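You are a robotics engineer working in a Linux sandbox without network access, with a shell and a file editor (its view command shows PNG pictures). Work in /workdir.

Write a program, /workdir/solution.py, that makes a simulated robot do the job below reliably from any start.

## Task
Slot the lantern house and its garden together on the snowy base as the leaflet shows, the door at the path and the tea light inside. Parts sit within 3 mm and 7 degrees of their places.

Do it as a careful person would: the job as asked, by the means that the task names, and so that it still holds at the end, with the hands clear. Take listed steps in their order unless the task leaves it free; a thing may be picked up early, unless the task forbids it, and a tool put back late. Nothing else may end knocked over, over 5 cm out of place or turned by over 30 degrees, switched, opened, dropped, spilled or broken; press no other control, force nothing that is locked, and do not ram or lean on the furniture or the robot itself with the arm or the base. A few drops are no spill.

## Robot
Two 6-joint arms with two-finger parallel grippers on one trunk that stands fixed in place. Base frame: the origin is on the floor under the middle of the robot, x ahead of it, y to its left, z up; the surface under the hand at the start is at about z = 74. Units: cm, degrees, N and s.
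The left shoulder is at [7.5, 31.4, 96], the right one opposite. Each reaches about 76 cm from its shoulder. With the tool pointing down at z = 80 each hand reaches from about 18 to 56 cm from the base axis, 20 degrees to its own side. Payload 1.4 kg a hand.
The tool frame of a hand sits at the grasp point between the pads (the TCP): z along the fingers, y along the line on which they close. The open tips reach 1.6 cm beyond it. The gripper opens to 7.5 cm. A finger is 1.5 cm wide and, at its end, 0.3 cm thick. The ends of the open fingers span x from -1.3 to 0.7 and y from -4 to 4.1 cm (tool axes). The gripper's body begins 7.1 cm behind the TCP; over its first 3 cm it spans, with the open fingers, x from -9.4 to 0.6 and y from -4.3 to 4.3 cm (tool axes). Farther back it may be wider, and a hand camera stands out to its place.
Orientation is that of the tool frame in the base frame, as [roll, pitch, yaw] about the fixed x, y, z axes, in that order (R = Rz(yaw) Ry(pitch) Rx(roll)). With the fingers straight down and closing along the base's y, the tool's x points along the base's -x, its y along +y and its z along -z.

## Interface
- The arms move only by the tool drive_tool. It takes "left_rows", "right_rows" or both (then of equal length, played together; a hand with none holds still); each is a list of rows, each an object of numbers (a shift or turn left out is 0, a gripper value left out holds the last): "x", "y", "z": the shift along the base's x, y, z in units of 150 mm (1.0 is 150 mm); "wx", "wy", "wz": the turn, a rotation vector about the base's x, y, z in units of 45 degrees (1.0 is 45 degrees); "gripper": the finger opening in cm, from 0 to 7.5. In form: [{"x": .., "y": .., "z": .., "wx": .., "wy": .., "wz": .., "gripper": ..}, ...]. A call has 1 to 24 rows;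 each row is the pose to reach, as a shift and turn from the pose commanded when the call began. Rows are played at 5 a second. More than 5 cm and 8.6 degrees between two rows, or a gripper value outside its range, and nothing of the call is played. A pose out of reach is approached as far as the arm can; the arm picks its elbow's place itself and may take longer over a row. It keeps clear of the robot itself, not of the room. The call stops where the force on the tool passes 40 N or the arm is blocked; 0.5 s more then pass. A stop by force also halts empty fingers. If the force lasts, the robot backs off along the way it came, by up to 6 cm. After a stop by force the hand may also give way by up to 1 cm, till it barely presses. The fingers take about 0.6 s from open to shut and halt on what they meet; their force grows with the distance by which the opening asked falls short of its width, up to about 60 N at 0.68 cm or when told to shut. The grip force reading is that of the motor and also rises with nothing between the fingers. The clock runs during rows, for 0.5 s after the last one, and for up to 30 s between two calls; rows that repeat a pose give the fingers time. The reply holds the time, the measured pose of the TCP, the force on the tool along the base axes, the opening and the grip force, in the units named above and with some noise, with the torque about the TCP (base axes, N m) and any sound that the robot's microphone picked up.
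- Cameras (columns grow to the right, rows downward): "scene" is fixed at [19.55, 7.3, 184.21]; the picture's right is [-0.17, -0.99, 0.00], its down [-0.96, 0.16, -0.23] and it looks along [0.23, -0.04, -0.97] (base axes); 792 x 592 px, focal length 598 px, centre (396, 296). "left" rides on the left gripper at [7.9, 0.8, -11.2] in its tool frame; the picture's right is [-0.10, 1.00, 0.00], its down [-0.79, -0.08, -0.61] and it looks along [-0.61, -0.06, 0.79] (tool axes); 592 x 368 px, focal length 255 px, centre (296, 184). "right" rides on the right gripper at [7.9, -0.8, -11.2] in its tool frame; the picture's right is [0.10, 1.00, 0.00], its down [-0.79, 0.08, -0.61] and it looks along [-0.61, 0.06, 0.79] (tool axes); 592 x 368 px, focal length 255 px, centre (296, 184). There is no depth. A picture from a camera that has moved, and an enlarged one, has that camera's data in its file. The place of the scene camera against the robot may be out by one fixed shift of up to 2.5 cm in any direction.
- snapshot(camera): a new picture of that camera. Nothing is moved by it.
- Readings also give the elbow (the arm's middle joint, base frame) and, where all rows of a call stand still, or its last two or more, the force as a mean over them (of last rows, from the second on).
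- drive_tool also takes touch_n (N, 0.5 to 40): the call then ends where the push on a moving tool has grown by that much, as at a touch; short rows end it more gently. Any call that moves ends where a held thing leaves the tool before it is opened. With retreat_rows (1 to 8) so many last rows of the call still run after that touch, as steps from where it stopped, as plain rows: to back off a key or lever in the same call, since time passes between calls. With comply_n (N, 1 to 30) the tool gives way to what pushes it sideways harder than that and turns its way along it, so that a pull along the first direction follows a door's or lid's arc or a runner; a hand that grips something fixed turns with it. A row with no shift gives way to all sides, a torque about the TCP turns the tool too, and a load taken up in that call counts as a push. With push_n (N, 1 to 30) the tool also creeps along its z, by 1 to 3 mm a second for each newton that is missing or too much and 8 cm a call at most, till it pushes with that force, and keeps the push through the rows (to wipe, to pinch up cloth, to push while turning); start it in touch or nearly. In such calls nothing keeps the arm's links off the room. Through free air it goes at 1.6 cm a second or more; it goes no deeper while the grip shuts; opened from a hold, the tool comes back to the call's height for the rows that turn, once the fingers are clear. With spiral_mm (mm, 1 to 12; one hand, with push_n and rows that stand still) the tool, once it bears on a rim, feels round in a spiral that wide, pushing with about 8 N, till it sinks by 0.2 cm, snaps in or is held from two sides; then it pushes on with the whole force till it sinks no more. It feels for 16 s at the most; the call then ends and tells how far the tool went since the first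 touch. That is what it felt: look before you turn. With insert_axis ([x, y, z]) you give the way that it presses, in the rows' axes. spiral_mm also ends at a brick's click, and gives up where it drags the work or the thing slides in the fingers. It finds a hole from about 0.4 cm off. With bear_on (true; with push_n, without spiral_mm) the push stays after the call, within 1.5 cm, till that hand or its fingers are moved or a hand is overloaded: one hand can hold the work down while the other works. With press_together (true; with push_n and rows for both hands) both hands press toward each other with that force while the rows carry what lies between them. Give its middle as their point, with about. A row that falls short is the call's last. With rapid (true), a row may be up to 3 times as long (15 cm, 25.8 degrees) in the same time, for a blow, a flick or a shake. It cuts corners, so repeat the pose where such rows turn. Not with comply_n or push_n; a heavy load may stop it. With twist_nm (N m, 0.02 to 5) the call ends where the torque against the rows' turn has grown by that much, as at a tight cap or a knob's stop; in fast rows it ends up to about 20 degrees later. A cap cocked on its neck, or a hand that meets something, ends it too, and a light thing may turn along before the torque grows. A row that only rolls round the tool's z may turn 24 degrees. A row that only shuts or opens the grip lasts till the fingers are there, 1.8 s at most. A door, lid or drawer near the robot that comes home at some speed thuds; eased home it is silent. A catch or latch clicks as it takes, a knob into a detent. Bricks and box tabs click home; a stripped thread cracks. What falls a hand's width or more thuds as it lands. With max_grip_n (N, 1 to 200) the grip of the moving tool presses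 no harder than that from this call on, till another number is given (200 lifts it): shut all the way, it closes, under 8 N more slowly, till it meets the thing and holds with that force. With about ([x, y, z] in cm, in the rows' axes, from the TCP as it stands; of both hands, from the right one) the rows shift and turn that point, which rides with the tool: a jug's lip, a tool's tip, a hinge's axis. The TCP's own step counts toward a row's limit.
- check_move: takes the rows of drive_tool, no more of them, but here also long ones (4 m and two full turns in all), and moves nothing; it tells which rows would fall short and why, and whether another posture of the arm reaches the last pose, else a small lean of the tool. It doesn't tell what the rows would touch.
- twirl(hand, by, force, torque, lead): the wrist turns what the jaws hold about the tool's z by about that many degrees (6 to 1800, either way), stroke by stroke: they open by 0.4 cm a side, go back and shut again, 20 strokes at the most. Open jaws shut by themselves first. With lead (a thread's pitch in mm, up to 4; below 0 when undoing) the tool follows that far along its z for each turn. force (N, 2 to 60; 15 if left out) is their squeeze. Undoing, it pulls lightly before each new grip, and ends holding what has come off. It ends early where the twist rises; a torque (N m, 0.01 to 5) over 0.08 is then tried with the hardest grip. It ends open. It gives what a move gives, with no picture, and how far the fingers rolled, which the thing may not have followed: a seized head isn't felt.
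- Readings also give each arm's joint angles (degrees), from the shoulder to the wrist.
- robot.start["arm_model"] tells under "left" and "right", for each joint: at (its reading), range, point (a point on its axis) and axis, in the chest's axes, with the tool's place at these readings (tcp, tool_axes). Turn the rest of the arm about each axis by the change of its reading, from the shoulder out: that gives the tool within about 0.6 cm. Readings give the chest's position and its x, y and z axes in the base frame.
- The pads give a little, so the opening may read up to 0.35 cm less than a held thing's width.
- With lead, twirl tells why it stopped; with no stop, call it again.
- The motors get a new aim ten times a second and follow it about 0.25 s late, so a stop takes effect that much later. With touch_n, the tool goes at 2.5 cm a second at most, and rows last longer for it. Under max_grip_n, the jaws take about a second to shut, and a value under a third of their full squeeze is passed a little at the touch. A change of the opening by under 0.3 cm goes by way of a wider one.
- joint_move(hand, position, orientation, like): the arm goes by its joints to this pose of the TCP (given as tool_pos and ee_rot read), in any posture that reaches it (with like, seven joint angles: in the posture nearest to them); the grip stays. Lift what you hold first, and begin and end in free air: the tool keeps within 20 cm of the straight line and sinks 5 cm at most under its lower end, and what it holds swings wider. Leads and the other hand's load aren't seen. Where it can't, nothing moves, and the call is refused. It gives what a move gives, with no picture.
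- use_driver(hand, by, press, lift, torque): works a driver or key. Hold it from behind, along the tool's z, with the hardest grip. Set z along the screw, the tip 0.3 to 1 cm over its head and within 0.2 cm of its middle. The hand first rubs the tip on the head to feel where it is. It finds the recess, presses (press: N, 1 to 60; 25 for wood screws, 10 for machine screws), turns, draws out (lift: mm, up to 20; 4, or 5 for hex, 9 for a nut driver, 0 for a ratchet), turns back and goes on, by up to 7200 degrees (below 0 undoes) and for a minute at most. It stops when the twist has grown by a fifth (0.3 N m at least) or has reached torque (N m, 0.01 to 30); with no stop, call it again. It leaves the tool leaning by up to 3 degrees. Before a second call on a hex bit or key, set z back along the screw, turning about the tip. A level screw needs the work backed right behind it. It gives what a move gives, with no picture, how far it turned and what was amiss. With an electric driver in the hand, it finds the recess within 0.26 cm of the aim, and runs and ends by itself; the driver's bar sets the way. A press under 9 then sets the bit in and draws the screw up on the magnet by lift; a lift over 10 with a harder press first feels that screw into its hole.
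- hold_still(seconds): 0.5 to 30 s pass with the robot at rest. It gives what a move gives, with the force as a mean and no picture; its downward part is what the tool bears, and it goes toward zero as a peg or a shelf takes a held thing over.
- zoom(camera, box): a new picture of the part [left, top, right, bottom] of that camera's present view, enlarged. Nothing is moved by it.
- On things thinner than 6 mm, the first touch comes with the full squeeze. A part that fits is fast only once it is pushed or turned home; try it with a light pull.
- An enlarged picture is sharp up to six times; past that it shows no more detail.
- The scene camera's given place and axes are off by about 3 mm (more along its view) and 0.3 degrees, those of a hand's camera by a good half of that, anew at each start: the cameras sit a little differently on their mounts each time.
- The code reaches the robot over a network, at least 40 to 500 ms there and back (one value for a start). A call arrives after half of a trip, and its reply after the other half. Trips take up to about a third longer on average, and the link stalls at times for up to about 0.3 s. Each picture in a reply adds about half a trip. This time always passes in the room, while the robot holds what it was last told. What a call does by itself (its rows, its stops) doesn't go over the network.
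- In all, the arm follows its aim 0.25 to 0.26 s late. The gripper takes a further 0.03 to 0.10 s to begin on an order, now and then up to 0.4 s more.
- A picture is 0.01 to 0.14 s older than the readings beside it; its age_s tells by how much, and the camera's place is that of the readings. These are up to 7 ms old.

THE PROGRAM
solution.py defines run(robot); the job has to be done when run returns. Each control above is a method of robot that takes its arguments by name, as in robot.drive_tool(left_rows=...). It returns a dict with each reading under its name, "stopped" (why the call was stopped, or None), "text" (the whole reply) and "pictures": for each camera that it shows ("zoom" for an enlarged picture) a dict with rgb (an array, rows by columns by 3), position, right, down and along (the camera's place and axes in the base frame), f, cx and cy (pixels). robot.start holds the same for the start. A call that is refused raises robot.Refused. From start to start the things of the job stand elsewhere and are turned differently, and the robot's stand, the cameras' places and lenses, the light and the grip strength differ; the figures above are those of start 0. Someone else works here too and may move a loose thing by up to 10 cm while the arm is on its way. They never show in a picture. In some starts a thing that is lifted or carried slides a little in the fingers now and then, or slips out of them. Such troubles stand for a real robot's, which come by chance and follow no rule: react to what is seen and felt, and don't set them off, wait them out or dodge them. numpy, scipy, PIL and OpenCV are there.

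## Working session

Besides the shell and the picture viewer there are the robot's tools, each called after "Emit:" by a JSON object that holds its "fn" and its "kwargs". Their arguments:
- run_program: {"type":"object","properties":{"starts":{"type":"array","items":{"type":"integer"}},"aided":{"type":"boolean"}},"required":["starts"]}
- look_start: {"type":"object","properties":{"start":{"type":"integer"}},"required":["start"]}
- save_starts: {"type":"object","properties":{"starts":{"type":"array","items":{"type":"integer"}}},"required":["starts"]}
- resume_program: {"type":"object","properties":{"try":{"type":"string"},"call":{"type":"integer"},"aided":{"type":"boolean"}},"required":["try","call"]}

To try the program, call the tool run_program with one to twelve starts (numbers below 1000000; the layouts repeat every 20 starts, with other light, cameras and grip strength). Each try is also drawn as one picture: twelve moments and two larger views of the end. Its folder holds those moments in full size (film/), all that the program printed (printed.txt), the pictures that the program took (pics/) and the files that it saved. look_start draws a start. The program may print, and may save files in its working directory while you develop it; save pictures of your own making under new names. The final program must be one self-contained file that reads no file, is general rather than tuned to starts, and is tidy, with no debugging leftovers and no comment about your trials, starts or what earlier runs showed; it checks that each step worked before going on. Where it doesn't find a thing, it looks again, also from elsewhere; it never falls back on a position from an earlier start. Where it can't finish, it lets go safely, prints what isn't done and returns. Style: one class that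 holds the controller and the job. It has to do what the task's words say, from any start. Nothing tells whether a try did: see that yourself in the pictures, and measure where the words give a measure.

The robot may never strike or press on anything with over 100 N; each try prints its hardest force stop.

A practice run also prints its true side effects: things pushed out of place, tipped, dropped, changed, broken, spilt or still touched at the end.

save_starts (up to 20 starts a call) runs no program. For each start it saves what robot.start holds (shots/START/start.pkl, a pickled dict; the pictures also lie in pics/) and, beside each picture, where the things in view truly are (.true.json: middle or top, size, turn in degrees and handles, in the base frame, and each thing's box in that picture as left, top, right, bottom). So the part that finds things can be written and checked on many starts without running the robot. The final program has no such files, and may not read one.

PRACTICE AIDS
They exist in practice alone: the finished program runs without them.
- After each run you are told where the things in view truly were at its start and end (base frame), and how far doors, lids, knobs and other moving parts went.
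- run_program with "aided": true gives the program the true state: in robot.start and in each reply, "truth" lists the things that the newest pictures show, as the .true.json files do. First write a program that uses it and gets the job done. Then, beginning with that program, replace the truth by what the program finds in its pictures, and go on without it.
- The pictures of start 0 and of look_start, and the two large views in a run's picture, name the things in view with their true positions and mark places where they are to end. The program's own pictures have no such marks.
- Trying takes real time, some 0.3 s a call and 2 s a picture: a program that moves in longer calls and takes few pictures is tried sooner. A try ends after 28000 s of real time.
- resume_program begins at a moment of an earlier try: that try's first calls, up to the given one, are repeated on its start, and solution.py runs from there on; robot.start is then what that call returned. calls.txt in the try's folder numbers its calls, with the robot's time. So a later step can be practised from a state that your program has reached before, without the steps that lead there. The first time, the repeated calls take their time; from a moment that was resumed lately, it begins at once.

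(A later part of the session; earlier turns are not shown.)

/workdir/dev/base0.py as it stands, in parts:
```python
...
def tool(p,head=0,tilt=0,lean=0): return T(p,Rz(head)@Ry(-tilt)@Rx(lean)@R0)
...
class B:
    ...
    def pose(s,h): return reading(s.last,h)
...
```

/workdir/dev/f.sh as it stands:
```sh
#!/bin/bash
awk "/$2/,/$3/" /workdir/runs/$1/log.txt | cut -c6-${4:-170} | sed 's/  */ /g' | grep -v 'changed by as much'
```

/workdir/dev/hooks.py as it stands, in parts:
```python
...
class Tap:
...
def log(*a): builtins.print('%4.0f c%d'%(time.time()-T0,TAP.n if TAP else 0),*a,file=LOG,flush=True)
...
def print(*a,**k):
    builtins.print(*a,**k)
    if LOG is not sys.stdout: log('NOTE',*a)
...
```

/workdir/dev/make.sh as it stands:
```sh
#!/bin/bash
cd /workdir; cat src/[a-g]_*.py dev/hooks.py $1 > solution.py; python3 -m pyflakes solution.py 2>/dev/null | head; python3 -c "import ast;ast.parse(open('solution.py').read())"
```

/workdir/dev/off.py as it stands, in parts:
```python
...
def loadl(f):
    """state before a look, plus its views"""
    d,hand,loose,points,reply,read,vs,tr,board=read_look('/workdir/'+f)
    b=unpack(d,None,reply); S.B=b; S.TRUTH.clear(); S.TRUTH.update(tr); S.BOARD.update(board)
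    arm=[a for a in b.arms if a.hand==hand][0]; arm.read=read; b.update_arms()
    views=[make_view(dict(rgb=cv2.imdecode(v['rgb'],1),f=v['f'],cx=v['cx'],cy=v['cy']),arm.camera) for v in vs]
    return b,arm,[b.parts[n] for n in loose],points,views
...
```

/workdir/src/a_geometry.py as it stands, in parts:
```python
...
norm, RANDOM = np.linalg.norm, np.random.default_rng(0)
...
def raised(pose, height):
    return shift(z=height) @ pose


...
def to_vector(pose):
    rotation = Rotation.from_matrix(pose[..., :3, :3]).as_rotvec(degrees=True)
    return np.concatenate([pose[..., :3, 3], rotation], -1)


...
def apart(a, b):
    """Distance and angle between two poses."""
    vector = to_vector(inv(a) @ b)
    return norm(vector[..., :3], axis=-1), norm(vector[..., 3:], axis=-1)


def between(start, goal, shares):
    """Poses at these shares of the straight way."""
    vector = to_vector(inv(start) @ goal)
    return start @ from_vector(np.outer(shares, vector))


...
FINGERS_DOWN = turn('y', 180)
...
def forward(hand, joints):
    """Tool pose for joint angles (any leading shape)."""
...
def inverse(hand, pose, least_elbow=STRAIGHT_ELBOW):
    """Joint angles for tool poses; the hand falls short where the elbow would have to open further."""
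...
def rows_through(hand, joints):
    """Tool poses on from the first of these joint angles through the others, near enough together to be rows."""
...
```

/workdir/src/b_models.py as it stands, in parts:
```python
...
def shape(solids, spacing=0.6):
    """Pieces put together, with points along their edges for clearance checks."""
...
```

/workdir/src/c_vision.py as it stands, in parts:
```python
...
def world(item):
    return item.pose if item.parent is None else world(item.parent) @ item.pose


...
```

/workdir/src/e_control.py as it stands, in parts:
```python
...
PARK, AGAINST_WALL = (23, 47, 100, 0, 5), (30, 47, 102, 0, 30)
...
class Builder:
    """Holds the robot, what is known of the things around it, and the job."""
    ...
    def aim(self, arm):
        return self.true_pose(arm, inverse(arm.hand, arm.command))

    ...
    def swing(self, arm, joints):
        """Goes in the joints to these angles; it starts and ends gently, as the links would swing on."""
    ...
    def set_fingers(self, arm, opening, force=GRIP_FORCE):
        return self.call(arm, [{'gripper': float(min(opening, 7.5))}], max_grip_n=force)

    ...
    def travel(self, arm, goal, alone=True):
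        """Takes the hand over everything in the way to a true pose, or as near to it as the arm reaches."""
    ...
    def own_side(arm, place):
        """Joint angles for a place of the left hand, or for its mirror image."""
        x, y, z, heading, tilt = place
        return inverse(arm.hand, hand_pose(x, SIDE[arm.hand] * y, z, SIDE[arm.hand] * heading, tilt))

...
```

```bash
cd /workdir; bash dev/f.sh 027_start109 "c513 STEP" "c586 NOTE" 200 | head -70; sed -n '510,545p' runs/027_start109/calls.txt | cut -c1-220
```

```text
c513 STEP chimney roof left 5.7 [ 0. 0. 3.35 0. -30. 0. ] w 2.6
c522 look left True [-0.11 -0.32 0.33 0.18 -0.33 0.01] board 0.67/466
c522 chimney 0.93/155 [ 1.01 -0.07 0.08 -0.27 -0.43 -0.09] err [1.1 0.01 0.04] yaw -0.1/0.5 tilt 0.7/0
c526 look left True [ 0.49 -0.11 -0.44 0.22 0.29 -0.04] board 0.92/460
c526 chimney 0.80/183 [-1.01 0.01 -0.05 -0.1 0.76 -0.13] err [ 0.11 0.03 -0.02] yaw -0.3/0.5 tilt 0.1/0
c529 feel left 0.07 F [6.2, -0.4, -1.1]
c531 look left True [ 0.03 0.04 0.09 -0.01 -0.53 -0.24] board 0.96/479
c531 chimney 0.68/135 [-0.03 0.01 -0.04 0.03 0.44 0.53] err [ 0.1 0.04 -0.06] yaw 0.3/0.5 tilt 0.5/0
c532 closed gap 2.47
c534 feel left 0.13 F [3.5, 0.6, 0.1]
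c537 look left False [ 0.05 -0.06 0. 0.07 0.1 0.01] board 0.15/325
c537 base 0.26/22 [0. 0. 0. 0. 0. 0.] err [0.06 0.01 0.05] yaw -60.0/-60.5 tilt 0.0/0
c537 roof 0.17/87 [ 0. 0. -0. 0. 0. 0.] err [ 1.46 1.08 -1.01] yaw -59.5/-60.5 tilt 0.1/26
c537 chimney 0.86/44 [-0.05 -0.06 -0.03 -0.06 0.1 -0.04] err [ 2.6 -1.22 3.78] yaw -59.4/-59.5 tilt 0.6/7
c537 NOTE the left camera did not find its bearings; looking round
c537 SURVEY 2
c539 look left True [-0.16 0.14 0.01 -0.31 -0.17 -0.22] board 0.85/467
c539 base 0.93/50 [-0.01 0.02 0. -0. -0. -0.15] err [0.07 0.03 0.05] yaw -60.2/-60.5 tilt 0.0/0
c541 look left True [ 0.02 -0.03 0.07 -0.09 -0.05 -0.03] board 0.85/863
c541 roof 0.68/168 [ 1.29 0.22 0.33 25.6 -2.77 -1.49] err [ 0.97 -0.49 -1.01] yaw -61.7/-60.5 tilt 25.8/26
c545 look right True [-0.07 0.01 -0.06 -0.02 -0.29 0.17] board 0.84/298
c545 base 0.92/53 [ 0.03 -0.04 0. 0. 0. 0.06] err [ 0.05 -0.02 0.05] yaw -60.1/-60.5 tilt 0.0/0
c545 STEP chimney roof left 1.1 [ 0.18 0. 3.38 0. -30.58 0. ] w 2.6
c549 look left True [ 0.22 -0.08 -0.02 0.15 -0.1 0.02] board 0.98/850
c549 base 1.00/47 [-0.1 0.01 0. 0. -0. 0.33] err [0. 0.07 0.05] yaw -59.8/-60.5 tilt 0.0/0
c549 roof 0.74/192 [-0.25 -0.33 0.18 0.45 1.03 1.36] err [ 0.51 -0.55 -1.01] yaw -60.0/-60.5 tilt 26.1/26
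c549 chimney 0.90/93 [-0.11 -0.09 -0.1 -0.19 -0.12 -0.07] err [ 0.02 0.08 -0.05] yaw -61.8/-61.5 tilt 25.5/25
c554 look left True [ 0.12 -0.01 0.02 -0.03 -0.09 0. ] board 0.92/713
c554 base 1.00/73 [ 0.06 0.05 0. 0. 0. -0.55] err [0.07 0.05 0.05] yaw -60.3/-60.5 tilt 0.0/0
c554 roof 0.63/314 [ 0.37 0.04 0.06 3.1 0.38 -0.31] err [ 0.78 -0.88 -0.91] yaw -60.1/-60.5 tilt 29.2/29
c556 look right True [ 0.02 -0.03 -0.03 0.13 0.08 0.15] board 0.90/917
c556 chimney 0.79/216 [-0.02 -0. 0.03 -0.07 -0.56 0.01] err [-0.04 0.02 -0.08] yaw -60.3/-60.5 tilt 26.4/26
c556 hover [ 0.5 0.63 -0.64 2.4 -0.93 -1.66]
c559 look left True [ 0.09 0.07 -0.06 -0.01 -0.02 -0.01] board 0.92/713
c559 base 1.00/78 [-0.01 -0.01 0. 0. -0. 0.1 ] err [0.06 0.05 0.05] yaw -60.2/-60.5 tilt 0.0/0
c559 roof 0.53/271 [-0.05 -0.04 0.08 1.45 -2.24 -0.25] err [ 0.87 -0.61 -0.81] yaw -61.4/-60.5 tilt 30.8/33
c561 look right True [-0.02 0.03 -0.05 0.03 0.04 0.02] board 0.89/848
c561 chimney 0.80/227 [ 0.03 -0.01 -0.02 -0.04 0.09 0. ] err [ 0.01 0.03 -0.04] yaw -60.1/-59.5 tilt 28.7/29
c561 hover [-0.18 0.27 0.33 1.57 2.45 -1.07]
c564 look left True [ 0.06 -0.03 0.05 0.13 -0.05 0. ] board 0.92/734
c564 base 1.00/80 [ 0. 0.01 0. 0. -0. 0.03] err [0.06 0.05 0.05] yaw -60.2/-60.5 tilt 0.0/0
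c564 roof 0.66/341 [-0.05 0.02 0.14 4.11 2.18 0.04] err [ 0.78 -0.8 -0.81] yaw -60.2/-60.5 tilt 34.7/35
c566 look right True [-0.02 -0.01 -0.01 -0.04 0.03 -0.01] board 0.91/893
c566 chimney 0.78/228 [-0.04 0. 0.04 0. 0.21 -0.01] err [ 0.06 0.01 -0.05] yaw -61.1/-61.5 tilt 30.5/31
c566 hover [ 0.23 0.57 -0.04 3.75 -1.91 -2.34]
c569 look left True [ 0.08 0.06 -0.01 0.07 -0.07 0.02] board 0.92/817
c569 base 1.00/108 [-0.02 -0.01 0. -0. -0. 0.17] err [0.04 0.06 0.05] yaw -60.0/-60.5 tilt 0.0/0
c569 roof 0.56/301 [-0.07 0. -0.01 -0.42 -2.09 -0.93] err [ 0.82 -0.52 -0.71] yaw -62.2/-60.5 tilt 34.5/37
c571 look right True [ 0.01 0.04 0.01 -0. -0.01 -0.01] board 0.90/883
c571 chimney 0.85/230 [ 0.06 -0.01 -0.01 0.04 -0.35 0.01] err [ 0.04 0.06 -0. ] yaw -60.8/-60.5 tilt 35.1/35
c571 hover [-0.2 -0.1 0.26 -0.95 1.42 -0.21]
c574 look left True [-0.04 -0.1 -0.06 0.15 -0.27 0.04] board 0.93/808
c574 base 1.00/109 [-0.02 0.02 0. 0. -0. -0.03] err [0.05 0.08 0.05] yaw -60.1/-60.5 tilt 0.0/0
c574 roof 0.66/336 [-0.17 -0.01 0.14 2.93 1.47 1.2 ] err [ 0.69 -0.46 -0.71] yaw -60.3/-60.5 tilt 37.3/38
c576 look right True [-0.01 0.04 -0.02 -0. 0.02 0.01] board 0.90/890
c576 chimney 0.85/234 [-0.01 0.01 0. -0.01 0.33 0.03] err [-0.03 0.04 -0.01] yaw -61.9/-61.5 tilt 34.4/35
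c576 hover [-0.02 0.33 -0.02 3.09 -1.07 -0.51]
c579 ! heard: thud, thud
c579 feel left 0.03 F [-0.3, -0.2, 0.9]
c580 feel left 0.12 F [-0.8, 0.6, 0.7]
c584 look left True [ 0.17 -0.01 -0.03 0.1 0.11 0.16] board 0.93/708
c584 base 0.95/133 [ 0.03 -0.02 0. -0. -0. 0.1 ] err [0.04 0.05 0.05] yaw -60.0/-60.5 tilt 0.0/0
c584 roof 0.12/339 [ 0.2 0.14 -0.04 1.59 0.55 -0.82] err [18.61 7.79 80.39] yaw -60.7/-170.5 tilt 38.8/90
c584 chimney 0.03/197 [ 0.31 0.1 -0.14 1.45 0.84 -1.04] err [ 4.56 -2.88 8.07] yaw -60.6/-138.5 tilt 38.7/180
c586 look right True [ 0.03 0.03 0.02 -0.12 0. -0.08] board 0.96/368
c586 chimney 0.13/125 [ 0.17 -0.06 0.1 1.89 0.05 -1.26] err [ 4.51 -3.11 8.07] yaw -61.6/-138.5 tilt 40.6/180
c586 released roof [ 1.33 -0.19 0.75 38.79 -1.61 -0.17] 0.07/506 not seated
c586 released chimney [ 0.24 0.03 0.02 1.74 0.32 -1.49] 0.13/125 not seated
c586 NOTE the roof was not found; looking round
510 739.4 s snapshot
511 740.0 s zoom
512 741.2 s snapshot
513 741.7 s zoom
514 744.1 s drive_tool
515 748.4 s drive_tool
516 752.8 s drive_tool
517 756.7 s drive_tool
518 760.5 s drive_tool
519 762.1 s drive_tool
520 763.8 s drive_tool
521 764.0 s snapshot
522 764.5 s zoom
523 767.0 s drive_tool
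524 768.1 s drive_tool
525 768.2 s snapshot
526 769.8 s zoom
527 773.4 s drive_tool
528 774.2 s drive_tool
529 775.1 s drive_tool
530 775.3 s snapshot
531 776.0 s zoom
532 778.3 s drive_tool
533 780.4 s drive_tool
534 781.3 s drive_tool
535 783.2 s drive_tool
536 786.3 s drive_tool
537 786.5 s snapshot
538 793.2 s drive_tool
539 793.4 s snapshot
540 794.0 s snapshot
541 794.6 s zoom
542 800.9 s drive_tool
543 805.6 s drive_tool
544 806.7 s drive_tool
545 806.9 s snapshot
```

```bash
cd /workdir; cat src/a_geometry.py; cat dev/off.py dev/v.py dev/raw2.py
```

```text
"""Builds the lantern house on its snowy base, step by step as the leaflet shows.

Every part has a solid model. The models are fitted to the edges in the pictures, which gives the
places of the parts and the true place of each hand; each grasp and insertion is aimed by that.
Units: cm and degrees. Poses are 4 x 4 matrices.
"""
from collections import Counter
from itertools import product
from types import SimpleNamespace as Record

import cv2
import numpy as np
from scipy import ndimage
from scipy.linalg import block_diag
from scipy.optimize import least_squares
from scipy.spatial import ConvexHull, KDTree
from scipy.spatial.transform import Rotation

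# ---------------------------------------------------------------------------------------- poses

norm, RANDOM = np.linalg.norm, np.random.default_rng(0)
AROUND, NO_POINTS = np.r_[np.eye(3), -np.eye(3)], np.zeros((0, 3))


def inv(pose):
    back = np.swapaxes(pose, -1, -2).copy()
    back[..., :3, 3] = -np.einsum('...ij,...j->...i', back[..., :3, :3], pose[..., :3, 3])
    back[..., 3, :3] = 0
    return back


def shift(x=0.0, y=0.0, z=0.0):
    pose = np.zeros(np.broadcast(x, y, z).shape + (4, 4)) + np.eye(4)
    pose[..., 0, 3], pose[..., 1, 3], pose[..., 2, 3] = x, y, z
    return pose


def turn(axis, degrees):
    i, j = {'x': (1, 2), 'y': (2, 0), 'z': (0, 1)}[axis]
    cos, sin = np.cos(np.radians(degrees)), np.sin(np.radians(degrees))
    pose = np.zeros(np.shape(degrees) + (4, 4)) + np.eye(4)
    pose[..., i, i], pose[..., i, j], pose[..., j, i], pose[..., j, j] = cos, -sin, sin, cos
    return pose


def planar(x, y, z, yaw):
    return shift(x, y, z) @ turn('z', yaw)


def raised(pose, height):
    return shift(z=height) @ pose


def from_vector(vector):
    """The pose of a shift and a rotation vector."""
    vector = np.asarray(vector, float)
    pose = shift(vector[..., 0], vector[..., 1], vector[..., 2])
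    pose[..., :3, :3] = Rotation.from_rotvec(vector[..., 3:], degrees=True).as_matrix()
    return pose


def to_vector(pose):
    rotation = Rotation.from_matrix(pose[..., :3, :3]).as_rotvec(degrees=True)
    return np.concatenate([pose[..., :3, 3], rotation], -1)


def tidy(pose):
    return from_vector(to_vector(pose))


def apply(pose, points):
    return np.asarray(points, float) @ np.swapaxes(pose[..., :3, :3], -1, -2) + pose[..., None, :3, 3]


def yaw_of(pose):
    return np.degrees(np.arctan2(pose[..., 1, 0], pose[..., 0, 0]))


def tilt_of(pose):
    return np.degrees(np.arccos(np.clip(pose[..., 2, 2], -1, 1)))


def wrap(degrees):
    return (degrees + 180) % 360 - 180


def apart(a, b):
    """Distance and angle between two poses."""
    vector = to_vector(inv(a) @ b)
    return norm(vector[..., :3], axis=-1), norm(vector[..., 3:], axis=-1)


def between(start, goal, shares):
    """Poses at these shares of the straight way."""
    vector = to_vector(inv(start) @ goal)
    return start @ from_vector(np.outer(shares, vector))


def row_shares(start, goal, step, degrees):
    distance, angle = apart(start, goal)
    count = int(max(1, np.ceil(distance / step), np.ceil(angle / degrees)))
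    return np.arange(1, count + 1) / count


# ------------------------------------------------------------------------------------- the arms

SIDE = {'left': 1, 'right': -1}
SHOULDER_X, SHOULDER_Y, SHOULDER_Z, SHOULDER_OUT = 6.0, 30.0, 96.0, 2.0
UPPER_ARM, FOREARM, WRIST, STRAIGHT_ELBOW = 26.4, 25.225, 7.4, 13.78
ARM_REACH = 45.0
WRIST_TO_TCP = shift(4.4, 0, 16.63)
FINGERTIP = 1.6
FINGERS_DOWN = turn('y', 180)
JOINT_LOW = np.array([-100, -40, 25, -60, 25, -118])
JOINT_HIGH = np.array([100, 110, 160, 88, 155, 118])


def forward(hand, joints):
    """Tool pose for joint angles (any leading shape)."""
    side = SIDE[hand]
    swing, shoulder, elbow, pitch, lean, roll = np.moveaxis(np.asarray(joints, float), -1, 0)
    return (shift(SHOULDER_X, side * SHOULDER_Y, SHOULDER_Z) @ turn('z', -side * swing) @ shift(SHOULDER_OUT)
            @ turn('y', shoulder) @ shift(z=UPPER_ARM) @ turn('y', elbow - STRAIGHT_ELBOW) @ shift(z=FOREARM)
            @ turn('y', pitch + STRAIGHT_ELBOW - 180) @ shift(z=-WRIST) @ turn('x', side * (lean - 90))
            @ turn('z', side * roll) @ FINGERS_DOWN @ WRIST_TO_TCP)


def inverse(hand, pose, least_elbow=STRAIGHT_ELBOW):
    """Joint angles for tool poses; the hand falls short where the elbow would have to open further."""
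    side = SIDE[hand]
    wrist = pose @ inv(WRIST_TO_TCP) @ FINGERS_DOWN
    x, y, z = np.moveaxis(wrist[..., :3, 3] - [SHOULDER_X, side * SHOULDER_Y, SHOULDER_Z], -1, 0)
    swing = np.degrees(np.arctan2(y, x))
    local = turn('z', -swing) @ wrist
    out = np.arctan2(-local[..., 0, 2], local[..., 2, 2])
    lean = np.degrees(np.arcsin(np.clip(-local[..., 1, 2], -1, 1)))
    roll = np.degrees(np.arctan2(local[..., 1, 0], local[..., 1, 1]))
    reach, rise = np.hypot(x, y) - SHOULDER_OUT - WRIST * np.sin(out), z + WRIST * np.cos(out)
    cos = (reach ** 2 + rise ** 2 - UPPER_ARM ** 2 - FOREARM ** 2) / (2 * UPPER_ARM * FOREARM)
    bend = np.maximum(np.arccos(np.clip(cos, -1, 1)), np.radians(least_elbow - STRAIGHT_ELBOW))
    shoulder = 90 - np.degrees(np.arctan2(rise, reach)
                               + np.arctan2(FOREARM * np.sin(bend), UPPER_ARM + FOREARM * np.cos(bend)))
    elbow = STRAIGHT_ELBOW + np.degrees(bend)
    return np.stack([-side * swing, shoulder, elbow, 180 - np.degrees(out) - shoulder - elbow,
                     90 + side * lean, side * roll], -1)


def rows_through(hand, joints):
    """Tool poses on from the first of these joint angles through the others, near enough together to be rows."""
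    rows = []
    for start, goal in zip(joints, joints[1:]):
        fine = forward(hand, np.linspace(start, goal, 21))
        distance, angle = apart(fine[:-1], fine[1:])
        count = int(np.ceil(max(20 * distance.max() / 3.0, 20 * angle.max() / 7.5, abs(goal - start)[:3].max() / 4, 0.1)))
        rows.append(np.linspace(start, goal, count + 1)[1:])
    return forward(hand, np.vstack(rows))


def joint_margin(joints):
    return np.minimum(joints - JOINT_LOW, JOINT_HIGH - joints).min(-1)


def hand_pose(x, y, z, heading=0.0, tilt=0.0):
    """A tool pose whose camera looks along the heading, with the fingers tilted that way."""
    return planar(x, y, z, heading) @ turn('y', -tilt) @ FINGERS_DOWN

import sys,gzip,pickle,os; sys.path.insert(0,'/workdir'); os.chdir('/tmp')
import solution as S
from solution import *
class Fake: n=0
S.TAP=Fake(); S.SAVE=False; S.LOG=sys.stdout
def load(f):
    d,vs,tr=pickle.load(gzip.open('/workdir/'+f)); b=Builder.__new__(Builder); vars(b).update(d); S.B=b; S.TRUTH.clear(); S.TRUTH.update(tr)
    views=[make_view(dict(rgb=v.rgb,f=v.f,cx=v.centre[0],cy=v.centre[1]),v.camera) for v in vs]
    return b,views
def armof(b,views): return [a for a in b.arms if a.camera is views[0].camera][0]
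def loadl(f):
    """state before a look, plus its views"""
    d,hand,loose,points,reply,read,vs,tr,board=read_look('/workdir/'+f)
    b=unpack(d,None,reply); S.B=b; S.TRUTH.clear(); S.TRUTH.update(tr); S.BOARD.update(board)
    arm=[a for a in b.arms if a.hand==hand][0]; arm.read=read; b.update_arms()
    views=[make_view(dict(rgb=cv2.imdecode(v['rgb'],1),f=v['f'],cx=v['cx'],cy=v['cy']),arm.camera) for v in vs]
    return b,arm,[b.parts[n] for n in loose],points,views
def show(b,views,out,k=1.5,want=None):
    th=b.things(); want=want or [t for t in th if t is not b.trunk and 'hand' not in t.name]
    cv2.imwrite(out,np.hstack([overlay(v,th,want,k) for v in views])[...,::-1])
import sys; sys.path.insert(0,'/workdir')
from dev.off import *
ims=[]
for f in sys.argv[1:]:
    b,arm,loose,points,views=loadl(f)
    it=iter(views); b.picture=lambda a:next(it); b.close_up=lambda *a:next(it)
    import time; t=time.time()
    S._look(b,arm,loose,points); print(f,[(i.name,round(i.share,2),to_vector(i.pose)) for i in loose],time.time()-t)
    th=b.things(); want=[t for t in th if t is not b.trunk and 'hand' not in t.name]
    ims.append(np.hstack([overlay(views[0],th,want,1.3)[:478,:769],cv2.resize(overlay(views[-1],th,want,1.3),(769,478))]))
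cv2.imwrite('/tmp/m.png',np.vstack(ims)[...,::-1])
import sys,glob,re; sys.path.insert(0,'/workdir')
from dev.off import *
def near(a):
    run,c=a.split(':'); return min(glob.glob('/workdir/runs/%s/l*.pk'%run),key=lambda f:abs(int(re.findall(r'l(\d+)\.pk',f)[0])-int(c)-0.1)).replace('/workdir/','')
if __name__=='__main__':
  ims=[]
  for a in sys.argv[2:]:
    k=0 if a.endswith('w') else -1; f=near(a.rstrip('w')); b,arm,loose,points,views=loadl(f); im=cv2.resize(views[k].rgb.astype(np.uint8),(592,368),interpolation=cv2.INTER_CUBIC)
    cv2.putText(im,f[9:],(4,14),0,0.5,(255,255,0),1); ims.append(im)
  c=int(sys.argv[1]); ims+=[ims[0]*0]*(-len(ims)%c)
  cv2.imwrite('/tmp/m.png',np.vstack([np.hstack(ims[i:i+c]) for i in range(0,len(ims),c)])[...,::-1])
```

```bash
cd /workdir; export OMP_NUM_THREADS=1; cat > /tmp/q.py <<'E'
import sys; sys.path.insert(0,'/workdir')
from dev.off import *
for c in (531,537,539):
    b,arm,loose,points,views=loadl('runs/027_start109/l%d.pk'%c)
    print(c,b.reply['left_joint angles'],b.reply['left_tool_pos'],b.reply['left_force'],b.reply['left_ft_torque'],b.reply['stopped'],b.reply['clock'])
    print('  cmd',inverse('left',arm.command),'read',inverse('left',arm.read),'tool',to_vector(arm.tool.pose@FINGERS_DOWN))
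    print('  roof',to_vector(world(b.parts['roof'])),'chim',to_vector(world(b.parts['chimney'])),'trunk',to_vector(b.trunk.pose))
    print('  right',b.reply['right_joint angles'],b.reply['right_tool_pos'])
E
python3 /tmp/q.py; cat runs/027_start109/printed.txt | head -20; ls runs/027_start109 | grep -v '^l[0-9]' | head
```

```text
531 [-0.7, 69.2, 0.0, 41.2, 44.0, 90.2, 6.7] [64.13, 30.28, 78.83] [6.2, -0.4, -1.1] [0.0, 0.02, -0.05] None 775.1
  cmd [-0.7  69.12 41.12 44.03 90.28  6.86] read [-0.73 69.03 41.78 43.76 90.2   6.73] tool [ 11.34  20.99   4.66  -0.03 -29.78  -0.24]
  roof [ -3.51   3.28   6.81  -0.08  -0.12 -59.54] chim [12.13 21.02 -0.02 -0.08  0.02 -0.26] trunk [-54.97  -4.83 -74.9    0.     0.     1.58]
  right [-39.8, -2.9, 0.0, 102.4, 76.7, 87.8, -40.0] [23.08, -47.11, 99.97]
537 [18.5, 39.7, 0.0, 52.5, 67.9, 71.1, -28.9] [50.49, 11.53, 97.62] [-0.7, 0.4, -0.8] [0.0, -0.01, 0.01] None 786.3
  cmd [ 18.59  39.43  52.18  67.98  70.74 -28.91] read [ 18.5   39.49  53.09  67.74  71.09 -28.99] tool [ -2.82   2.42  23.34 -15.49 -27.2  -58.  ]
  roof [ -3.51   3.28   6.81  -0.08  -0.12 -59.54] chim [ -2.53   1.92  18.58   0.35   0.57 -59.4 ] trunk [-55.04  -4.83 -74.9    0.     0.     1.27]
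  right [-39.8, -2.9, 0.0, 102.4, 76.7, 87.8, -40.0] [23.07, -47.1, 99.97]
539 [28.2, 1.2, 0.0, 96.9, 79.2, 90.0, 6.8] [27.23, 17.99, 100.68] [-2.1, 0.9, -1.0] [-0.03, -0.02, 0.02] None 793.2
  cmd [28.48  1.18 96.62 79.55 90.33  7.13] read [28.28  1.12 96.98 79.31 90.04  6.86] tool [-25.76   9.84  26.07  -0.98  -7.54 -29.37]
  roof [ -3.51   3.28   6.81  -0.08  -0.12 -59.54] chim [-26.84  10.53  21.44   6.84  22.37 -28.76] trunk [-55.04  -4.83 -74.9    0.     0.     1.27]
  right [-39.8, -2.9, 0.0, 102.4, 76.7, 87.8, -40.0] [23.07, -47.1, 99.98]
the left camera did not find its bearings; looking round
the roof was not found; looking round
the roof was not found; looking round
the roof was not found; looking round
the roof was not found; looking round
the roof was not found; looking round
the roof was not found; looking round
the roof was not found; looking round
the roof is not where it was; looking round
Stopping: there was no headway
Not in place: roof, chimney, first tabbed half, second tabbed half, first pointed half, second pointed half, snowman, fence
calls.txt
film.png
log.txt
printed.txt
solution.py
```

```bash
cd /workdir; cp -r src src_v7; cat > solution.py <<'E'
import numpy as np
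def run(robot):
    def show(r):
        print(r.get('clock'),[(t['name'],t['centre'],t['tilt']) for t in r.get('truth',[]) if 'chim' in t['name'] or 'roof' in t['name']], r['pictures']['left'].get('age_s') if r.get('pictures') and 'left' in r['pictures'] else None)
    show(robot.start)
    for i in range(14):
        show(robot.snapshot(camera='left'))
E
```

```text
(no output)
```

Emit:
{"fn": "resume_program", "kwargs": {"try": "027_start109", "call": 536, "aided": true}}

```text
start 109: the program ran to its end; ended at 785 s after 14 calls; force stops 0; side effects: none; picture: runs/028_start109/film.png
truly, at the start (base frame, cm): snowy base middle [62.0, 10.7, 76.2], turned 91.0 degrees; battery tea light middle [64.4, 37.6, 76.6], turned 113.0 degrees; door wall middle [40.1, 29.4, 78.2], turned -86.0 degrees; window wall middle [45.6, 29.7, 78.2], turned -86.0 degrees; gable wall middle [45.4, -8.3, 79.5], turned 4.0 degrees; gable wall middle [45.8, -13.5, 79.5], turned 4.0 degrees; folded roof middle [63.8, -10.9, 78.3], turned 104.0 degrees; chimney middle [44.8, 20.5, 76.9], turned -23.0 degrees; tabbed tree half middle [50.8, 34.6, 78.8], turned -86.0 degrees; pointed tree half middle [44.1, -19.2, 79.0], turned 4.0 degrees; tabbed tree half middle [51.3, 26.1, 78.8], turned -86.0 degrees; pointed tree half middle [52.6, -18.6, 79.0], turned 4.0 degrees; picket fence middle [56.8, 34.4, 76.8], turned -86.0 degrees; snowman middle [57.3, 26.0, 78.1], turned -86.0 degrees
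truly, at the end (base frame, cm): snowy base middle [47.0, 10.8, 76.2], turned -55.0 degrees; battery tea light middle [50.4, 11.5, 79.3], turned 123.0 degrees; door wall middle [47.0, 10.8, 79.4], turned -55.0 degrees; window wall middle [51.1, 13.6, 80.1], turned -55.0 degrees; gable wall middle [45.4, -8.4, 79.5], turned 4.0 degrees; gable wall middle [52.1, 7.8, 81.7], turned 36.0 degrees; folded roof middle [50.1, 10.8, 85.1], turned -56.0 degrees; chimney middle [64.2, 30.4, 76.9], turned 4.0 degrees; tabbed tree half middle [50.7, 34.6, 78.8], turned -86.0 degrees; pointed tree half middle [44.1, -19.2, 79.0], turned 4.0 degrees; tabbed tree half middle [51.2, 26.1, 78.8], turned -86.0 degrees; pointed tree half middle [52.6, -18.6, 79.0], turned 4.0 degrees; picket fence middle [56.7, 34.4, 76.8], turned -86.0 degrees; snowman middle [57.2, 26.0, 78.1], turned -86.0 degrees; teal project board middle [53.3, 8.7, 74.9], turned -86.0 degrees; lantern house leaflet middle [86.5, 8.6, 87.3], turned -76.0 degrees
781.2 [('folded roof', [50.1, 10.8, 85.1], 14), ('chimney', [64.2, 30.4, 76.9], 0)] None
None [('folded roof', [50.1, 10.8, 85.1], 14), ('chimney', [64.2, 30.4, 76.9], 0)] 0.043
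None [('folded roof', [50.1, 10.8, 85.1], 14), ('chimney', [64.2, 30.4, 76.9], 0)] 0.02
None [('folded roof', [50.1, 10.8, 85.1], 14), ('chimney', [64.2, 30.4, 76.9], 0)] 0.024
None [('folded roof', [50.1, 10.8, 85.1], 14), ('chimney', [64.2, 30.4, 76.9], 0)] 0.031
None [('folded roof', [50.1, 10.8, 85.1], 14), ('chimney', [64.2, 30.4, 76.9], 0)] 0.024
None [('folded roof', [50.1, 10.8, 85.1], 14), ('chimney', [64.2, 30.4, 76.9], 0)] 0.018
None [('folded roof', [50.1, 10.8, 85.1], 14), ('chimney', [64.2, 30.4, 76.9], 0)] 0.035
None [('folded roof', [50.1, 10.8, 85.1], 14), ('chimney', [64.2, 30.4, 76.9], 0)] 0.042
None [('folded roof', [50.1, 10.8, 85.1], 14), ('chimney', [64.2, 30.4, 76.9], 0)] 0.045
None [('folded roof', [50.1, 10.8, 85.1], 14), ('chimney', [64.2, 30.4, 76.9], 0)] 0.029
None [('folded roof', [50.1, 10.8, 85.1], 14), ('chimney', [64.2, 30.4, 76.9], 0)] 0.022
None [('folded roof', [50.1, 10.8, 85.1], 14), ('chimney', [64.2, 30.4, 76.9], 0)] 0.029
None [('folded roof', [50.1, 10.8, 85.1], 14), ('chimney', [64.2, 30.4, 76.9], 0)] 0.013
None [('folded roof', [50.1, 10.8, 85.1], 14), ('chimney', [64.2, 30.4, 76.9], 0)] 0.03
```

```bash
cd /workdir; cat > /tmp/q.py <<'E'
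import glob,re,numpy as np
rows=[]
for f in sorted(glob.glob('runs/02[3-7]_*/log.txt')):
    for l in open(f):
        m=re.match(r'\s*\d+ c(\d+)\s+look (\w+) (\w+) \[(.*?)\] board (.*)',l)
        if m and int(m[1])>80:
            v=np.array(m[4].split(),float); rows.append((np.linalg.norm(v[:3]),np.linalg.norm(v[3:]),f[5:-8],m[1],m[2],m[3],v,m[5]))
print(len(rows))
a=np.array([r[:2] for r in rows]); print(np.percentile(a,[50,90,99,99.9],axis=0))
for r in sorted(rows,key=lambda r:-r[0])[:25]: print('%.2f %.2f'%r[:2],*r[2:])
print()
for r in rows:
    if r[5]=='False': print(*r[2:])
E
python3 /tmp/q.py | cut -c1-150 | head -80
```

```text
7816
[[0.07549834 0.14764823]
 [0.17606817 0.34139419]
 [0.35409744 0.62330431]
 [0.72228766 0.98872392]]
12.60 1.50 026_start74 307 right True [-9.77 -7.95 -0.43  0.2  -0.14 -1.48] 0.82/471
1.60 3.10 027_start115 643 right True [ 1.04  0.31  1.18 -0.48  3.06 -0.12] 0.31/740
1.15 1.21 023_start70 331 right True [-0.58  0.55  0.82 -0.39  0.99 -0.58] 0.67/618
0.81 1.00 027_start115 327 right True [ 0.53 -0.61  0.1   0.5   0.85 -0.19] 0.60/843
0.81 1.63 027_start115 648 right True [-0.64  0.   -0.49  0.21 -1.61 -0.11] 0.82/473
0.77 0.26 027_start112 506 left True [-0.09  0.44  0.63  0.03  0.26  0.03] 0.77/743
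0.73 0.65 023_start70 338 right True [ 0.54  0.16 -0.47  0.42 -0.41  0.28] 0.77/580
0.73 0.79 027_start109 158 left True [-0.33 -0.55  0.34  0.66 -0.39 -0.21] 0.95/430
0.72 0.74 023_start69 139 left True [-0.34 -0.55  0.32  0.6  -0.43 -0.04] 0.96/511
0.70 0.25 027_start109 120 left True [ 0.37  0.59  0.08 -0.18 -0.14 -0.11] 0.89/730
0.69 0.13 023_start69 440 left True [ 0.05 -0.08  0.68  0.12 -0.06  0.01] 0.67/525
0.67 0.37 027_start109 526 left True [ 0.49 -0.11 -0.44  0.22  0.29 -0.04] 0.92/460
0.63 0.78 027_start117 353 right True [ 0.55  0.11  0.28 -0.39  0.65  0.17] 0.90/607
0.62 0.68 023_start63 387 left True [ 0.33 -0.49  0.18  0.53  0.42 -0.07] 0.95/847
0.61 0.32 023_start69 107 left True [ 0.15  0.58  0.1  -0.1  -0.27 -0.14] 0.86/773
0.58 0.73 027_start101 96 left True [ 0.45  0.37 -0.04 -0.18  0.66  0.26] 0.92/496
0.57 0.91 026_start89 533 right True [ 0.42 -0.1   0.37  0.46  0.77 -0.18] 0.93/871
0.57 0.70 023_start61 104 left True [ 0.22  0.5   0.15 -0.31  0.18  0.6 ] 0.90/628
0.57 0.49 027_start109 411 right True [ 0.54  0.14 -0.09 -0.08  0.47 -0.11] 0.97/408
0.55 0.55 023_start69 444 left True [-0.25 -0.06 -0.49  0.48 -0.27  0.04] 0.63/554
0.55 0.82 023_start69 482 left False [-0.47 -0.05 -0.28  0.05 -0.82 -0.05] 0.34/434
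0.53 0.60 026_start77 626 left True [ 0.43 -0.3   0.09  0.21  0.47 -0.31] 0.97/254
0.53 0.49 026_start77 494 right True [ 0.41  0.3   0.15 -0.19  0.44 -0.08] 0.96/650
0.53 0.29 027_start115 332 right True [-0.2   0.48  0.09 -0.19 -0.19 -0.1 ] 0.97/697
0.52 0.19 027_start109 485 left True [ 0.22 -0.01  0.47 -0.16  0.08 -0.06] 0.82/808

023_start64 109 right False [-0.03  0.02 -0.01 -0.06 -0.05 -0.03] 0.00/0
023_start69 482 left False [-0.47 -0.05 -0.28  0.05 -0.82 -0.05] 0.34/434
025_start78 957 right False [-0.04 -0.02 -0.02  0.13 -0.02  0.06] 1.00/9
026_start74 300 left False [-0.03  0.01 -0.01 -0.04 -0.01 -0.06] 0.22/591
026_start74 304 left False [-0.06 -0.04  0.01  0.1  -0.01  0.09] 0.25/342
026_start89 86 left False [ 0.08 -0.02  0.05 -0.04  0.05 -0.05] 0.22/68
026_start89 103 left False [-0.12  0.01  0.   -0.03 -0.13 -0.04] 0.25/65
026_start89 132 left False [ 0.02  0.01  0.01 -0.03  0.02 -0.  ] 0.24/66
026_start89 149 left False [ 0.04  0.02 -0.   -0.01 -0.1  -0.01] 0.17/65
026_start89 166 left False [-0.03 -0.05 -0.04  0.01 -0.07  0.02] 0.30/66
026_start89 183 left False [ 0.04 -0.    0.06  0.03  0.05 -0.  ] 0.29/65
026_start89 212 left False [ 0.02 -0.01  0.    0.   -0.02 -0.04] 0.27/70
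027_start109 537 left False [ 0.05 -0.06  0.    0.07  0.1   0.01] 0.15/325
```

```bash
cd /workdir; bash dev/make.sh; export OMP_NUM_THREADS=1; cat > /tmp/q.py <<'E'
import sys; sys.path.insert(0,'/workdir')
from dev.off import *
def sim(run,c0,c1):
    b0,arm0,_,_,_=loadl('runs/%s/l%d.pk'%(run,c0))
    b,arm,loose,points,views=loadl('runs/%s/l%d.pk'%(run,c1))
    a0=[a for a in b0.arms if a.hand==arm.hand][0]
    goal=b.aim(arm); arm.command=raised(a0.command,2 if arm.load else 0)
    def play(arm,joints,**k):
        q0=inverse(arm.hand,arm.command); commands=rows_through(arm.hand,np.vstack([q0,joints])); P=np.concatenate([[arm.command],commands]); q=inverse(arm.hand,P)
        print('play',len(commands))
        for a,c,qa,qc in zip(P,P[1:],q,q[1:]):
            m=between(a,c,[0.5])[0]; m[:3,3]=(a[:3,3]+c[:3,3])/2
            print('  ',qc,'scallop',inverse(arm.hand,m)-(qa+qc)/2)
        arm.command=commands[-1]
    b.play=play; b.travel(arm,goal,alone=False)
sim('027_start109',531,537)
E
python3 /tmp/q.py;  bash dev/f.sh 027_start115 "c631 " "c650 " 160 | head -30; ls runs/027_start115/l6[34]*
```

```text
play 7
   [-0.7  68.1  37.23 48.94 90.28  6.87] scallop [-0.   -0.01  0.01 -0.01 -0.   -0.  ]
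   [-0.7  67.65 35.43 51.19 90.28  6.87] scallop [-0.   -0.03  0.06 -0.03 -0.   -0.  ]
   [-0.69 66.97 32.74 54.56 90.28  6.88] scallop [-0.   -0.07  0.14 -0.07 -0.   -0.  ]
   [-0.68 66.3  30.04 57.93 90.29  6.88] scallop [-0.   -0.08  0.16 -0.08 -0.   -0.  ]
   [-0.68 65.73 27.8  60.74 90.29  6.89] scallop [-0.   -0.07  0.13 -0.07 -0.   -0.  ]
   [-0.67 65.4  26.45 62.43 90.29  6.89] scallop [-0.   -0.03  0.05 -0.03 -0.   -0.  ]
   [-0.67 65.28 26.   62.99 90.29  6.89] scallop [-0.   -0.    0.01 -0.   -0.   -0.  ]
play 12
   [ 0.   64.38 26.92 63.17 89.61  5.63] scallop [-0.   -0.03  0.05 -0.03 -0.   -0.  ]
   [ 1.35 62.56 28.76 63.52 88.23  3.12] scallop [-0.   -0.09  0.18 -0.1  -0.   -0.  ]
   [ 3.38 59.84 31.51 64.04 86.18 -0.65] scallop [-0.01 -0.17  0.34 -0.19 -0.01 -0.01]
   [ 5.41 57.12 34.27 64.57 84.12 -4.42] scallop [-0.01 -0.15  0.29 -0.16 -0.01 -0.01]
   [ 7.44 54.4  37.02 65.09 82.06 -8.19] scallop [-0.01 -0.13  0.25 -0.14 -0.01 -0.01]
   [  9.47  51.68  39.78  65.62  80.   -11.95] scallop [-0.01 -0.11  0.22 -0.12 -0.01 -0.01]
   [ 11.49  48.95  42.54  66.14  77.94 -15.72] scallop [-0.01 -0.1   0.19 -0.11 -0.01 -0.  ]
   [ 13.52  46.23  45.29  66.67  75.88 -19.49] scallop [-0.01 -0.09  0.17 -0.1  -0.01 -0.  ]
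   [ 15.55  43.51  48.05  67.19  73.83 -23.26] scallop [-0.01 -0.08  0.16 -0.09 -0.01 -0.  ]
   [ 17.24  41.24  50.34  67.63  72.11 -26.4 ] scallop [-0.01 -0.05  0.1  -0.06 -0.01 -0.  ]
   [ 18.25  39.88  51.72  67.9   71.08 -28.28] scallop [-0.   -0.02  0.03 -0.02 -0.   -0.  ]
   [ 18.59  39.43  52.18  67.98  70.74 -28.91] scallop [-0. -0.  0. -0. -0. -0.]
runs/027_start115/l630.pk
runs/027_start115/l633.pk
runs/027_start115/l636.pk
runs/027_start115/l643.pk
runs/027_start115/l648.pk
```

```bash
cd /workdir; cat > dev/run_osc.py <<'E'

def run(robot):
    global TAP
    TAP=Tap(robot); b=Builder(TAP); arm=b.arms[0]
    for a in b.arms: b.swing(a, np.r_[b.own_side(a, PARK)[0], inverse(a.hand, a.command)[1:]])
    b.set_fingers(arm,2.5)
    q0=np.array([-0.7,68.3,38.1,47.8,90.28,6.87]); q1=np.array([-0.67,65.28,26.,62.99,90.29,6.89]); q2=np.array([18.59,39.43,52.18,67.98,70.74,-28.91])
    def shake(tag):
        ims=[cv2.cvtColor(np.asarray(TAP.snapshot(camera='left')['pictures']['left']['rgb']),cv2.COLOR_RGB2GRAY).astype(np.float32)[:200] for _ in range(7)]
        w=cv2.createHanningWindow(ims[0].shape[::-1],cv2.CV_32F)
        builtins.print(tag,np.array([cv2.phaseCorrelate(i.copy(),ims[-1].copy(),w)[0][1] for i in ims[:-1]]),flush=True)
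    def slow(q,k):
        start = inverse(arm.hand, arm.command)
        rows = np.arange(int(k*len(rows_through(arm.hand, [start, q]))) + 3)
        way = np.cumsum(np.minimum(np.minimum(rows + 1, rows[::-1] + 0.5), 3))
        b.play(arm, start + np.outer(way / way[-1], q - start))
    b.swing(arm,q2); shake('first')
    for k in (1,1,1,1,2,2):
        b.swing(arm,q1); shake('out'); b.swing(arm,q0); b.swing(arm,q1); slow(q2,k); shake('back %d'%k)
E
bash dev/make.sh dev/run_osc.py
```

```text
(no output)
```

Emit:
{"fn": "run_program", "kwargs": {"starts": [109], "aided": true}}

```text
start 109: the program ran to its end; ended at 101 s after 119 calls; force stops 0; side effects: none; picture: runs/029_start109/film.png
truly, at the start (base frame, cm): snowy base middle [62.0, 10.7, 76.2], turned 91.0 degrees; battery tea light middle [64.4, 37.6, 76.6], turned 113.0 degrees; door wall middle [40.1, 29.4, 78.2], turned -86.0 degrees; window wall middle [45.6, 29.7, 78.2], turned -86.0 degrees; gable wall middle [45.4, -8.3, 79.5], turned 4.0 degrees; gable wall middle [45.8, -13.5, 79.5], turned 4.0 degrees; folded roof middle [63.8, -10.9, 78.3], turned 104.0 degrees; chimney middle [44.8, 20.5, 76.9], turned -23.0 degrees; tabbed tree half middle [50.8, 34.6, 78.8], turned -86.0 degrees; pointed tree half middle [44.1, -19.2, 79.0], turned 4.0 degrees; tabbed tree half middle [51.3, 26.1, 78.8], turned -86.0 degrees; pointed tree half middle [52.6, -18.6, 79.0], turned 4.0 degrees; picket fence middle [56.8, 34.4, 76.8], turned -86.0 degrees; snowman middle [57.3, 26.0, 78.1], turned -86.0 degrees
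truly, at the end (base frame, cm): snowy base middle [62.0, 10.7, 76.2], turned 91.0 degrees; battery tea light middle [64.4, 37.6, 76.6], turned 113.0 degrees; door wall middle [40.1, 29.4, 78.2], turned -86.0 degrees; window wall middle [45.6, 29.7, 78.2], turned -86.0 degrees; gable wall middle [45.4, -8.3, 79.5], turned 4.0 degrees; gable wall middle [45.8, -13.5, 79.5], turned 4.0 degrees; folded roof middle [63.8, -10.9, 78.3], turned 104.0 degrees; chimney middle [44.8, 20.5, 76.9], turned -23.0 degrees; tabbed tree half middle [50.8, 34.6, 78.8], turned -86.0 degrees; pointed tree half middle [44.1, -19.2, 79.0], turned 4.0 degrees; tabbed tree half middle [51.3, 26.1, 78.8], turned -86.0 degrees; pointed tree half middle [52.6, -18.6, 79.0], turned 4.0 degrees; picket fence middle [56.8, 34.4, 76.8], turned -86.0 degrees; snowman middle [57.3, 26.0, 78.1], turned -86.0 degrees; teal project board middle [53.4, 8.7, 74.9], turned -86.0 degrees; lantern house leaflet middle [86.5, 8.6, 87.3], turned -76.0 degrees
first [0.04 0.04 0.03 0.   0.02 0.03]
out [-7.74 88.52 75.16 38.98 24.65 13.14]
back 1 [-49.14 -38.92 -24.   -19.25  -5.63  -0.04]
out [84.57 71.29 31.59 19.8   7.52  2.66]
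back 1 [-29.41 -27.93 -18.67 -13.62  -1.03  -0.07]
out [37.09 23.99 12.31  0.53  0.15  0.07]
back 1 [-41.67 -26.9  -18.78  -5.28  -0.11  -0.05]
out [ 0.11 29.31 15.4   2.54  0.09  0.03]
back 1 [-43.41 -35.38 -27.17 -14.83  -1.63  -0.06]
out [48.62 61.13 78.38 65.64 25.05 13.31]
back 2 [-0.3  -0.02 -0.01 -0.   -0.    0.  ]
out [-0.09 90.57 -0.13 38.22 24.16 13.13]
back 2 [-0.06 -0.03 -0.02 -0.02 -0.02  0.  ]
```

```bash
cd /workdir; cat > dev/run_osc.py <<'E'

def run(robot):
    global TAP
    TAP=Tap(robot); b=Builder(TAP); arm=b.arms[0]
    for a in b.arms: b.swing(a, np.r_[b.own_side(a, PARK)[0], inverse(a.hand, a.command)[1:]])
    b.set_fingers(arm,2.5)
    def shake(tag):
        get=lambda:cv2.cvtColor(np.asarray(TAP.snapshot(camera='left')['pictures']['left']['rgb']),cv2.COLOR_RGB2GRAY).astype(np.float32)[:200]
        ims=[get() for _ in range(3)]; TAP.hold_still(seconds=1.5); ims.append(get())
        w=cv2.createHanningWindow(ims[0].shape[::-1],cv2.CV_32F)
        builtins.print(tag,np.array([cv2.phaseCorrelate(i.copy(),ims[-1].copy(),w)[0][1] for i in ims[:-1]]),flush=True)
    def go(q,n):
        start = inverse(arm.hand, arm.command)
        rows = np.arange(n + 3)
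        way = np.cumsum(np.minimum(np.minimum(rows + 1, rows[::-1] + 0.5), 3))
        J=start + np.outer(way / way[-1], q - start); P=forward('left',J); M=np.array([between(a,c,[.5])[0] for a,c in zip(P,P[1:])])
        b.play(arm, J); return abs(inverse('left',M)-(J[1:]+J[:-1])/2)[:,2].max(), apart(P[:-1],P[1:])[0].max()
    def Q(sw,el,tilt=30):
        sh=78-0.8*el; return np.array([sw,sh,el,180-tilt-sh-el,90,0])
    for el in (27,35,45,65):
        go(Q(-30,el),30)
        for n,sw in ((20,30),(30,-30)):
            shake('swing el %d scallop %.2f step %.1f'%(el,*go(Q(sw,el),n)))
    for a,c in ((27,52),(35,65),(45,80),(60,110)):
        go(Q(15,a),30)
        for k in (1,1.4):
            n=int(k*len(rows_through('left',[Q(15,a),Q(15,c)])))
            shake('in %d-%d scallop %.2f step %.1f'%(a,c,*go(Q(15,c),n))); shake('out %d-%d scallop %.2f step %.1f'%(c,a,*go(Q(15,a),n)))
E
bash dev/make.sh dev/run_osc.py
```

```text
(no output)
```

Emit:
{"fn": "run_program", "kwargs": {"starts": [109], "aided": true}}

```text
start 109: the program ran to its end; ended at 257 s after 167 calls; force stops 0; side effects: none; picture: runs/030_start109/film.png
truly, at the start (base frame, cm): snowy base middle [62.0, 10.7, 76.2], turned 91.0 degrees; battery tea light middle [64.4, 37.6, 76.6], turned 113.0 degrees; door wall middle [40.1, 29.4, 78.2], turned -86.0 degrees; window wall middle [45.6, 29.7, 78.2], turned -86.0 degrees; gable wall middle [45.4, -8.3, 79.5], turned 4.0 degrees; gable wall middle [45.8, -13.5, 79.5], turned 4.0 degrees; folded roof middle [63.8, -10.9, 78.3], turned 104.0 degrees; chimney middle [44.8, 20.5, 76.9], turned -23.0 degrees; tabbed tree half middle [50.8, 34.6, 78.8], turned -86.0 degrees; pointed tree half middle [44.1, -19.2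, 79.0], turned 4.0 degrees; tabbed tree half middle [51.3, 26.1, 78.8], turned -86.0 degrees; pointed tree half middle [52.6, -18.6, 79.0], turned 4.0 degrees; picket fence middle [56.8, 34.4, 76.8], turned -86.0 degrees; snowman middle [57.3, 26.0, 78.1], turned -86.0 degrees
truly, at the end (base frame, cm): snowy base middle [62.0, 10.7, 76.2], turned 91.0 degrees; battery tea light middle [64.4, 37.6, 76.6], turned 113.0 degrees; door wall middle [40.1, 29.4, 78.2], turned -86.0 degrees; window wall middle [45.6, 29.7, 78.2], turned -86.0 degrees; gable wall middle [45.4, -8.3, 79.5], turned 4.0 degrees; gable wall middle [45.8, -13.5, 79.5], turned 4.0 degrees; folded roof middle [63.8, -10.9, 78.3], turned 104.0 degrees; chimney middle [44.8, 20.5, 76.9], turned -23.0 degrees; tabbed tree half middle [50.8, 34.6, 78.8], turned -86.0 degrees; pointed tree half middle [44.1, -19.2, 79.0], turned 4.0 degrees; tabbed tree half middle [51.3, 26.1, 78.8], turned -86.0 degrees; pointed tree half middle [52.6, -18.6, 79.0], turned 4.0 degrees; picket fence middle [56.8, 34.4, 76.8], turned -86.0 degrees; snowman middle [57.3, 26.0, 78.1], turned -86.0 degrees; teal project board middle [53.4, 8.7, 74.9], turned -86.0 degrees; lantern house leaflet middle [86.5, 8.6, 87.3], turned -76.0 degrees
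swing el 27 scallop 0.31 step 2.9 [0.06 0.04 0.05]
swing el 27 scallop 0.14 step 1.9 [0.07 0.03 0.02]
swing el 35 scallop 0.18 step 2.8 [-0.29 -0.26 -0.2 ]
swing el 35 scallop 0.08 step 1.9 [0.07 0.06 0.1 ]
swing el 45 scallop 0.12 step 2.7 [-0.12 -0.12 -0.11]
swing el 45 scallop 0.05 step 1.8 [-0.16 -0.06 -0.06]
swing el 65 scallop 0.06 step 2.4 [-0.12 -0.12 -0.11]
swing el 65 scallop 0.03 step 1.6 [-0.08 -0.1  -0.08]
in 27-52 scallop 0.10 step 1.0 [-23.34 -12.63  -2.3 ]
out 52-27 scallop 0.10 step 1.0 [32.47 19.59  9.5 ]
in 27-52 scallop 0.07 step 0.8 [-2.81 -0.93 -0.21]
out 52-27 scallop 0.06 step 0.8 [11.36  4.17  5.63]
in 35-65 scallop 0.08 step 1.1 [0.07 0.04 0.03]
out 65-35 scallop 0.07 step 1.1 [0.29 0.29 0.27]
in 35-65 scallop 0.05 step 0.8 [0.04 0.04 0.04]
out 65-35 scallop 0.04 step 0.8 [0.13 0.12 0.11]
in 45-80 scallop 0.06 step 1.2 [0.06 0.05 0.04]
out 80-45 scallop 0.06 step 1.2 [-0.06 -0.05 -0.05]
in 45-80 scallop 0.04 step 0.9 [-0.11 -0.1  -0.09]
out 80-45 scallop 0.04 step 0.9 [-0.07 -0.05 -0.04]
in 60-110 scallop 0.04 step 1.4 [0.1  0.09 0.08]
out 110-60 scallop 0.04 step 1.4 [-0.07 -0.06 -0.06]
in 60-110 scallop 0.02 step 1.0 [0.1  0.08 0.07]
out 110-60 scallop 0.02 step 1.0 [ 0.01 -0.   -0.01]
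```

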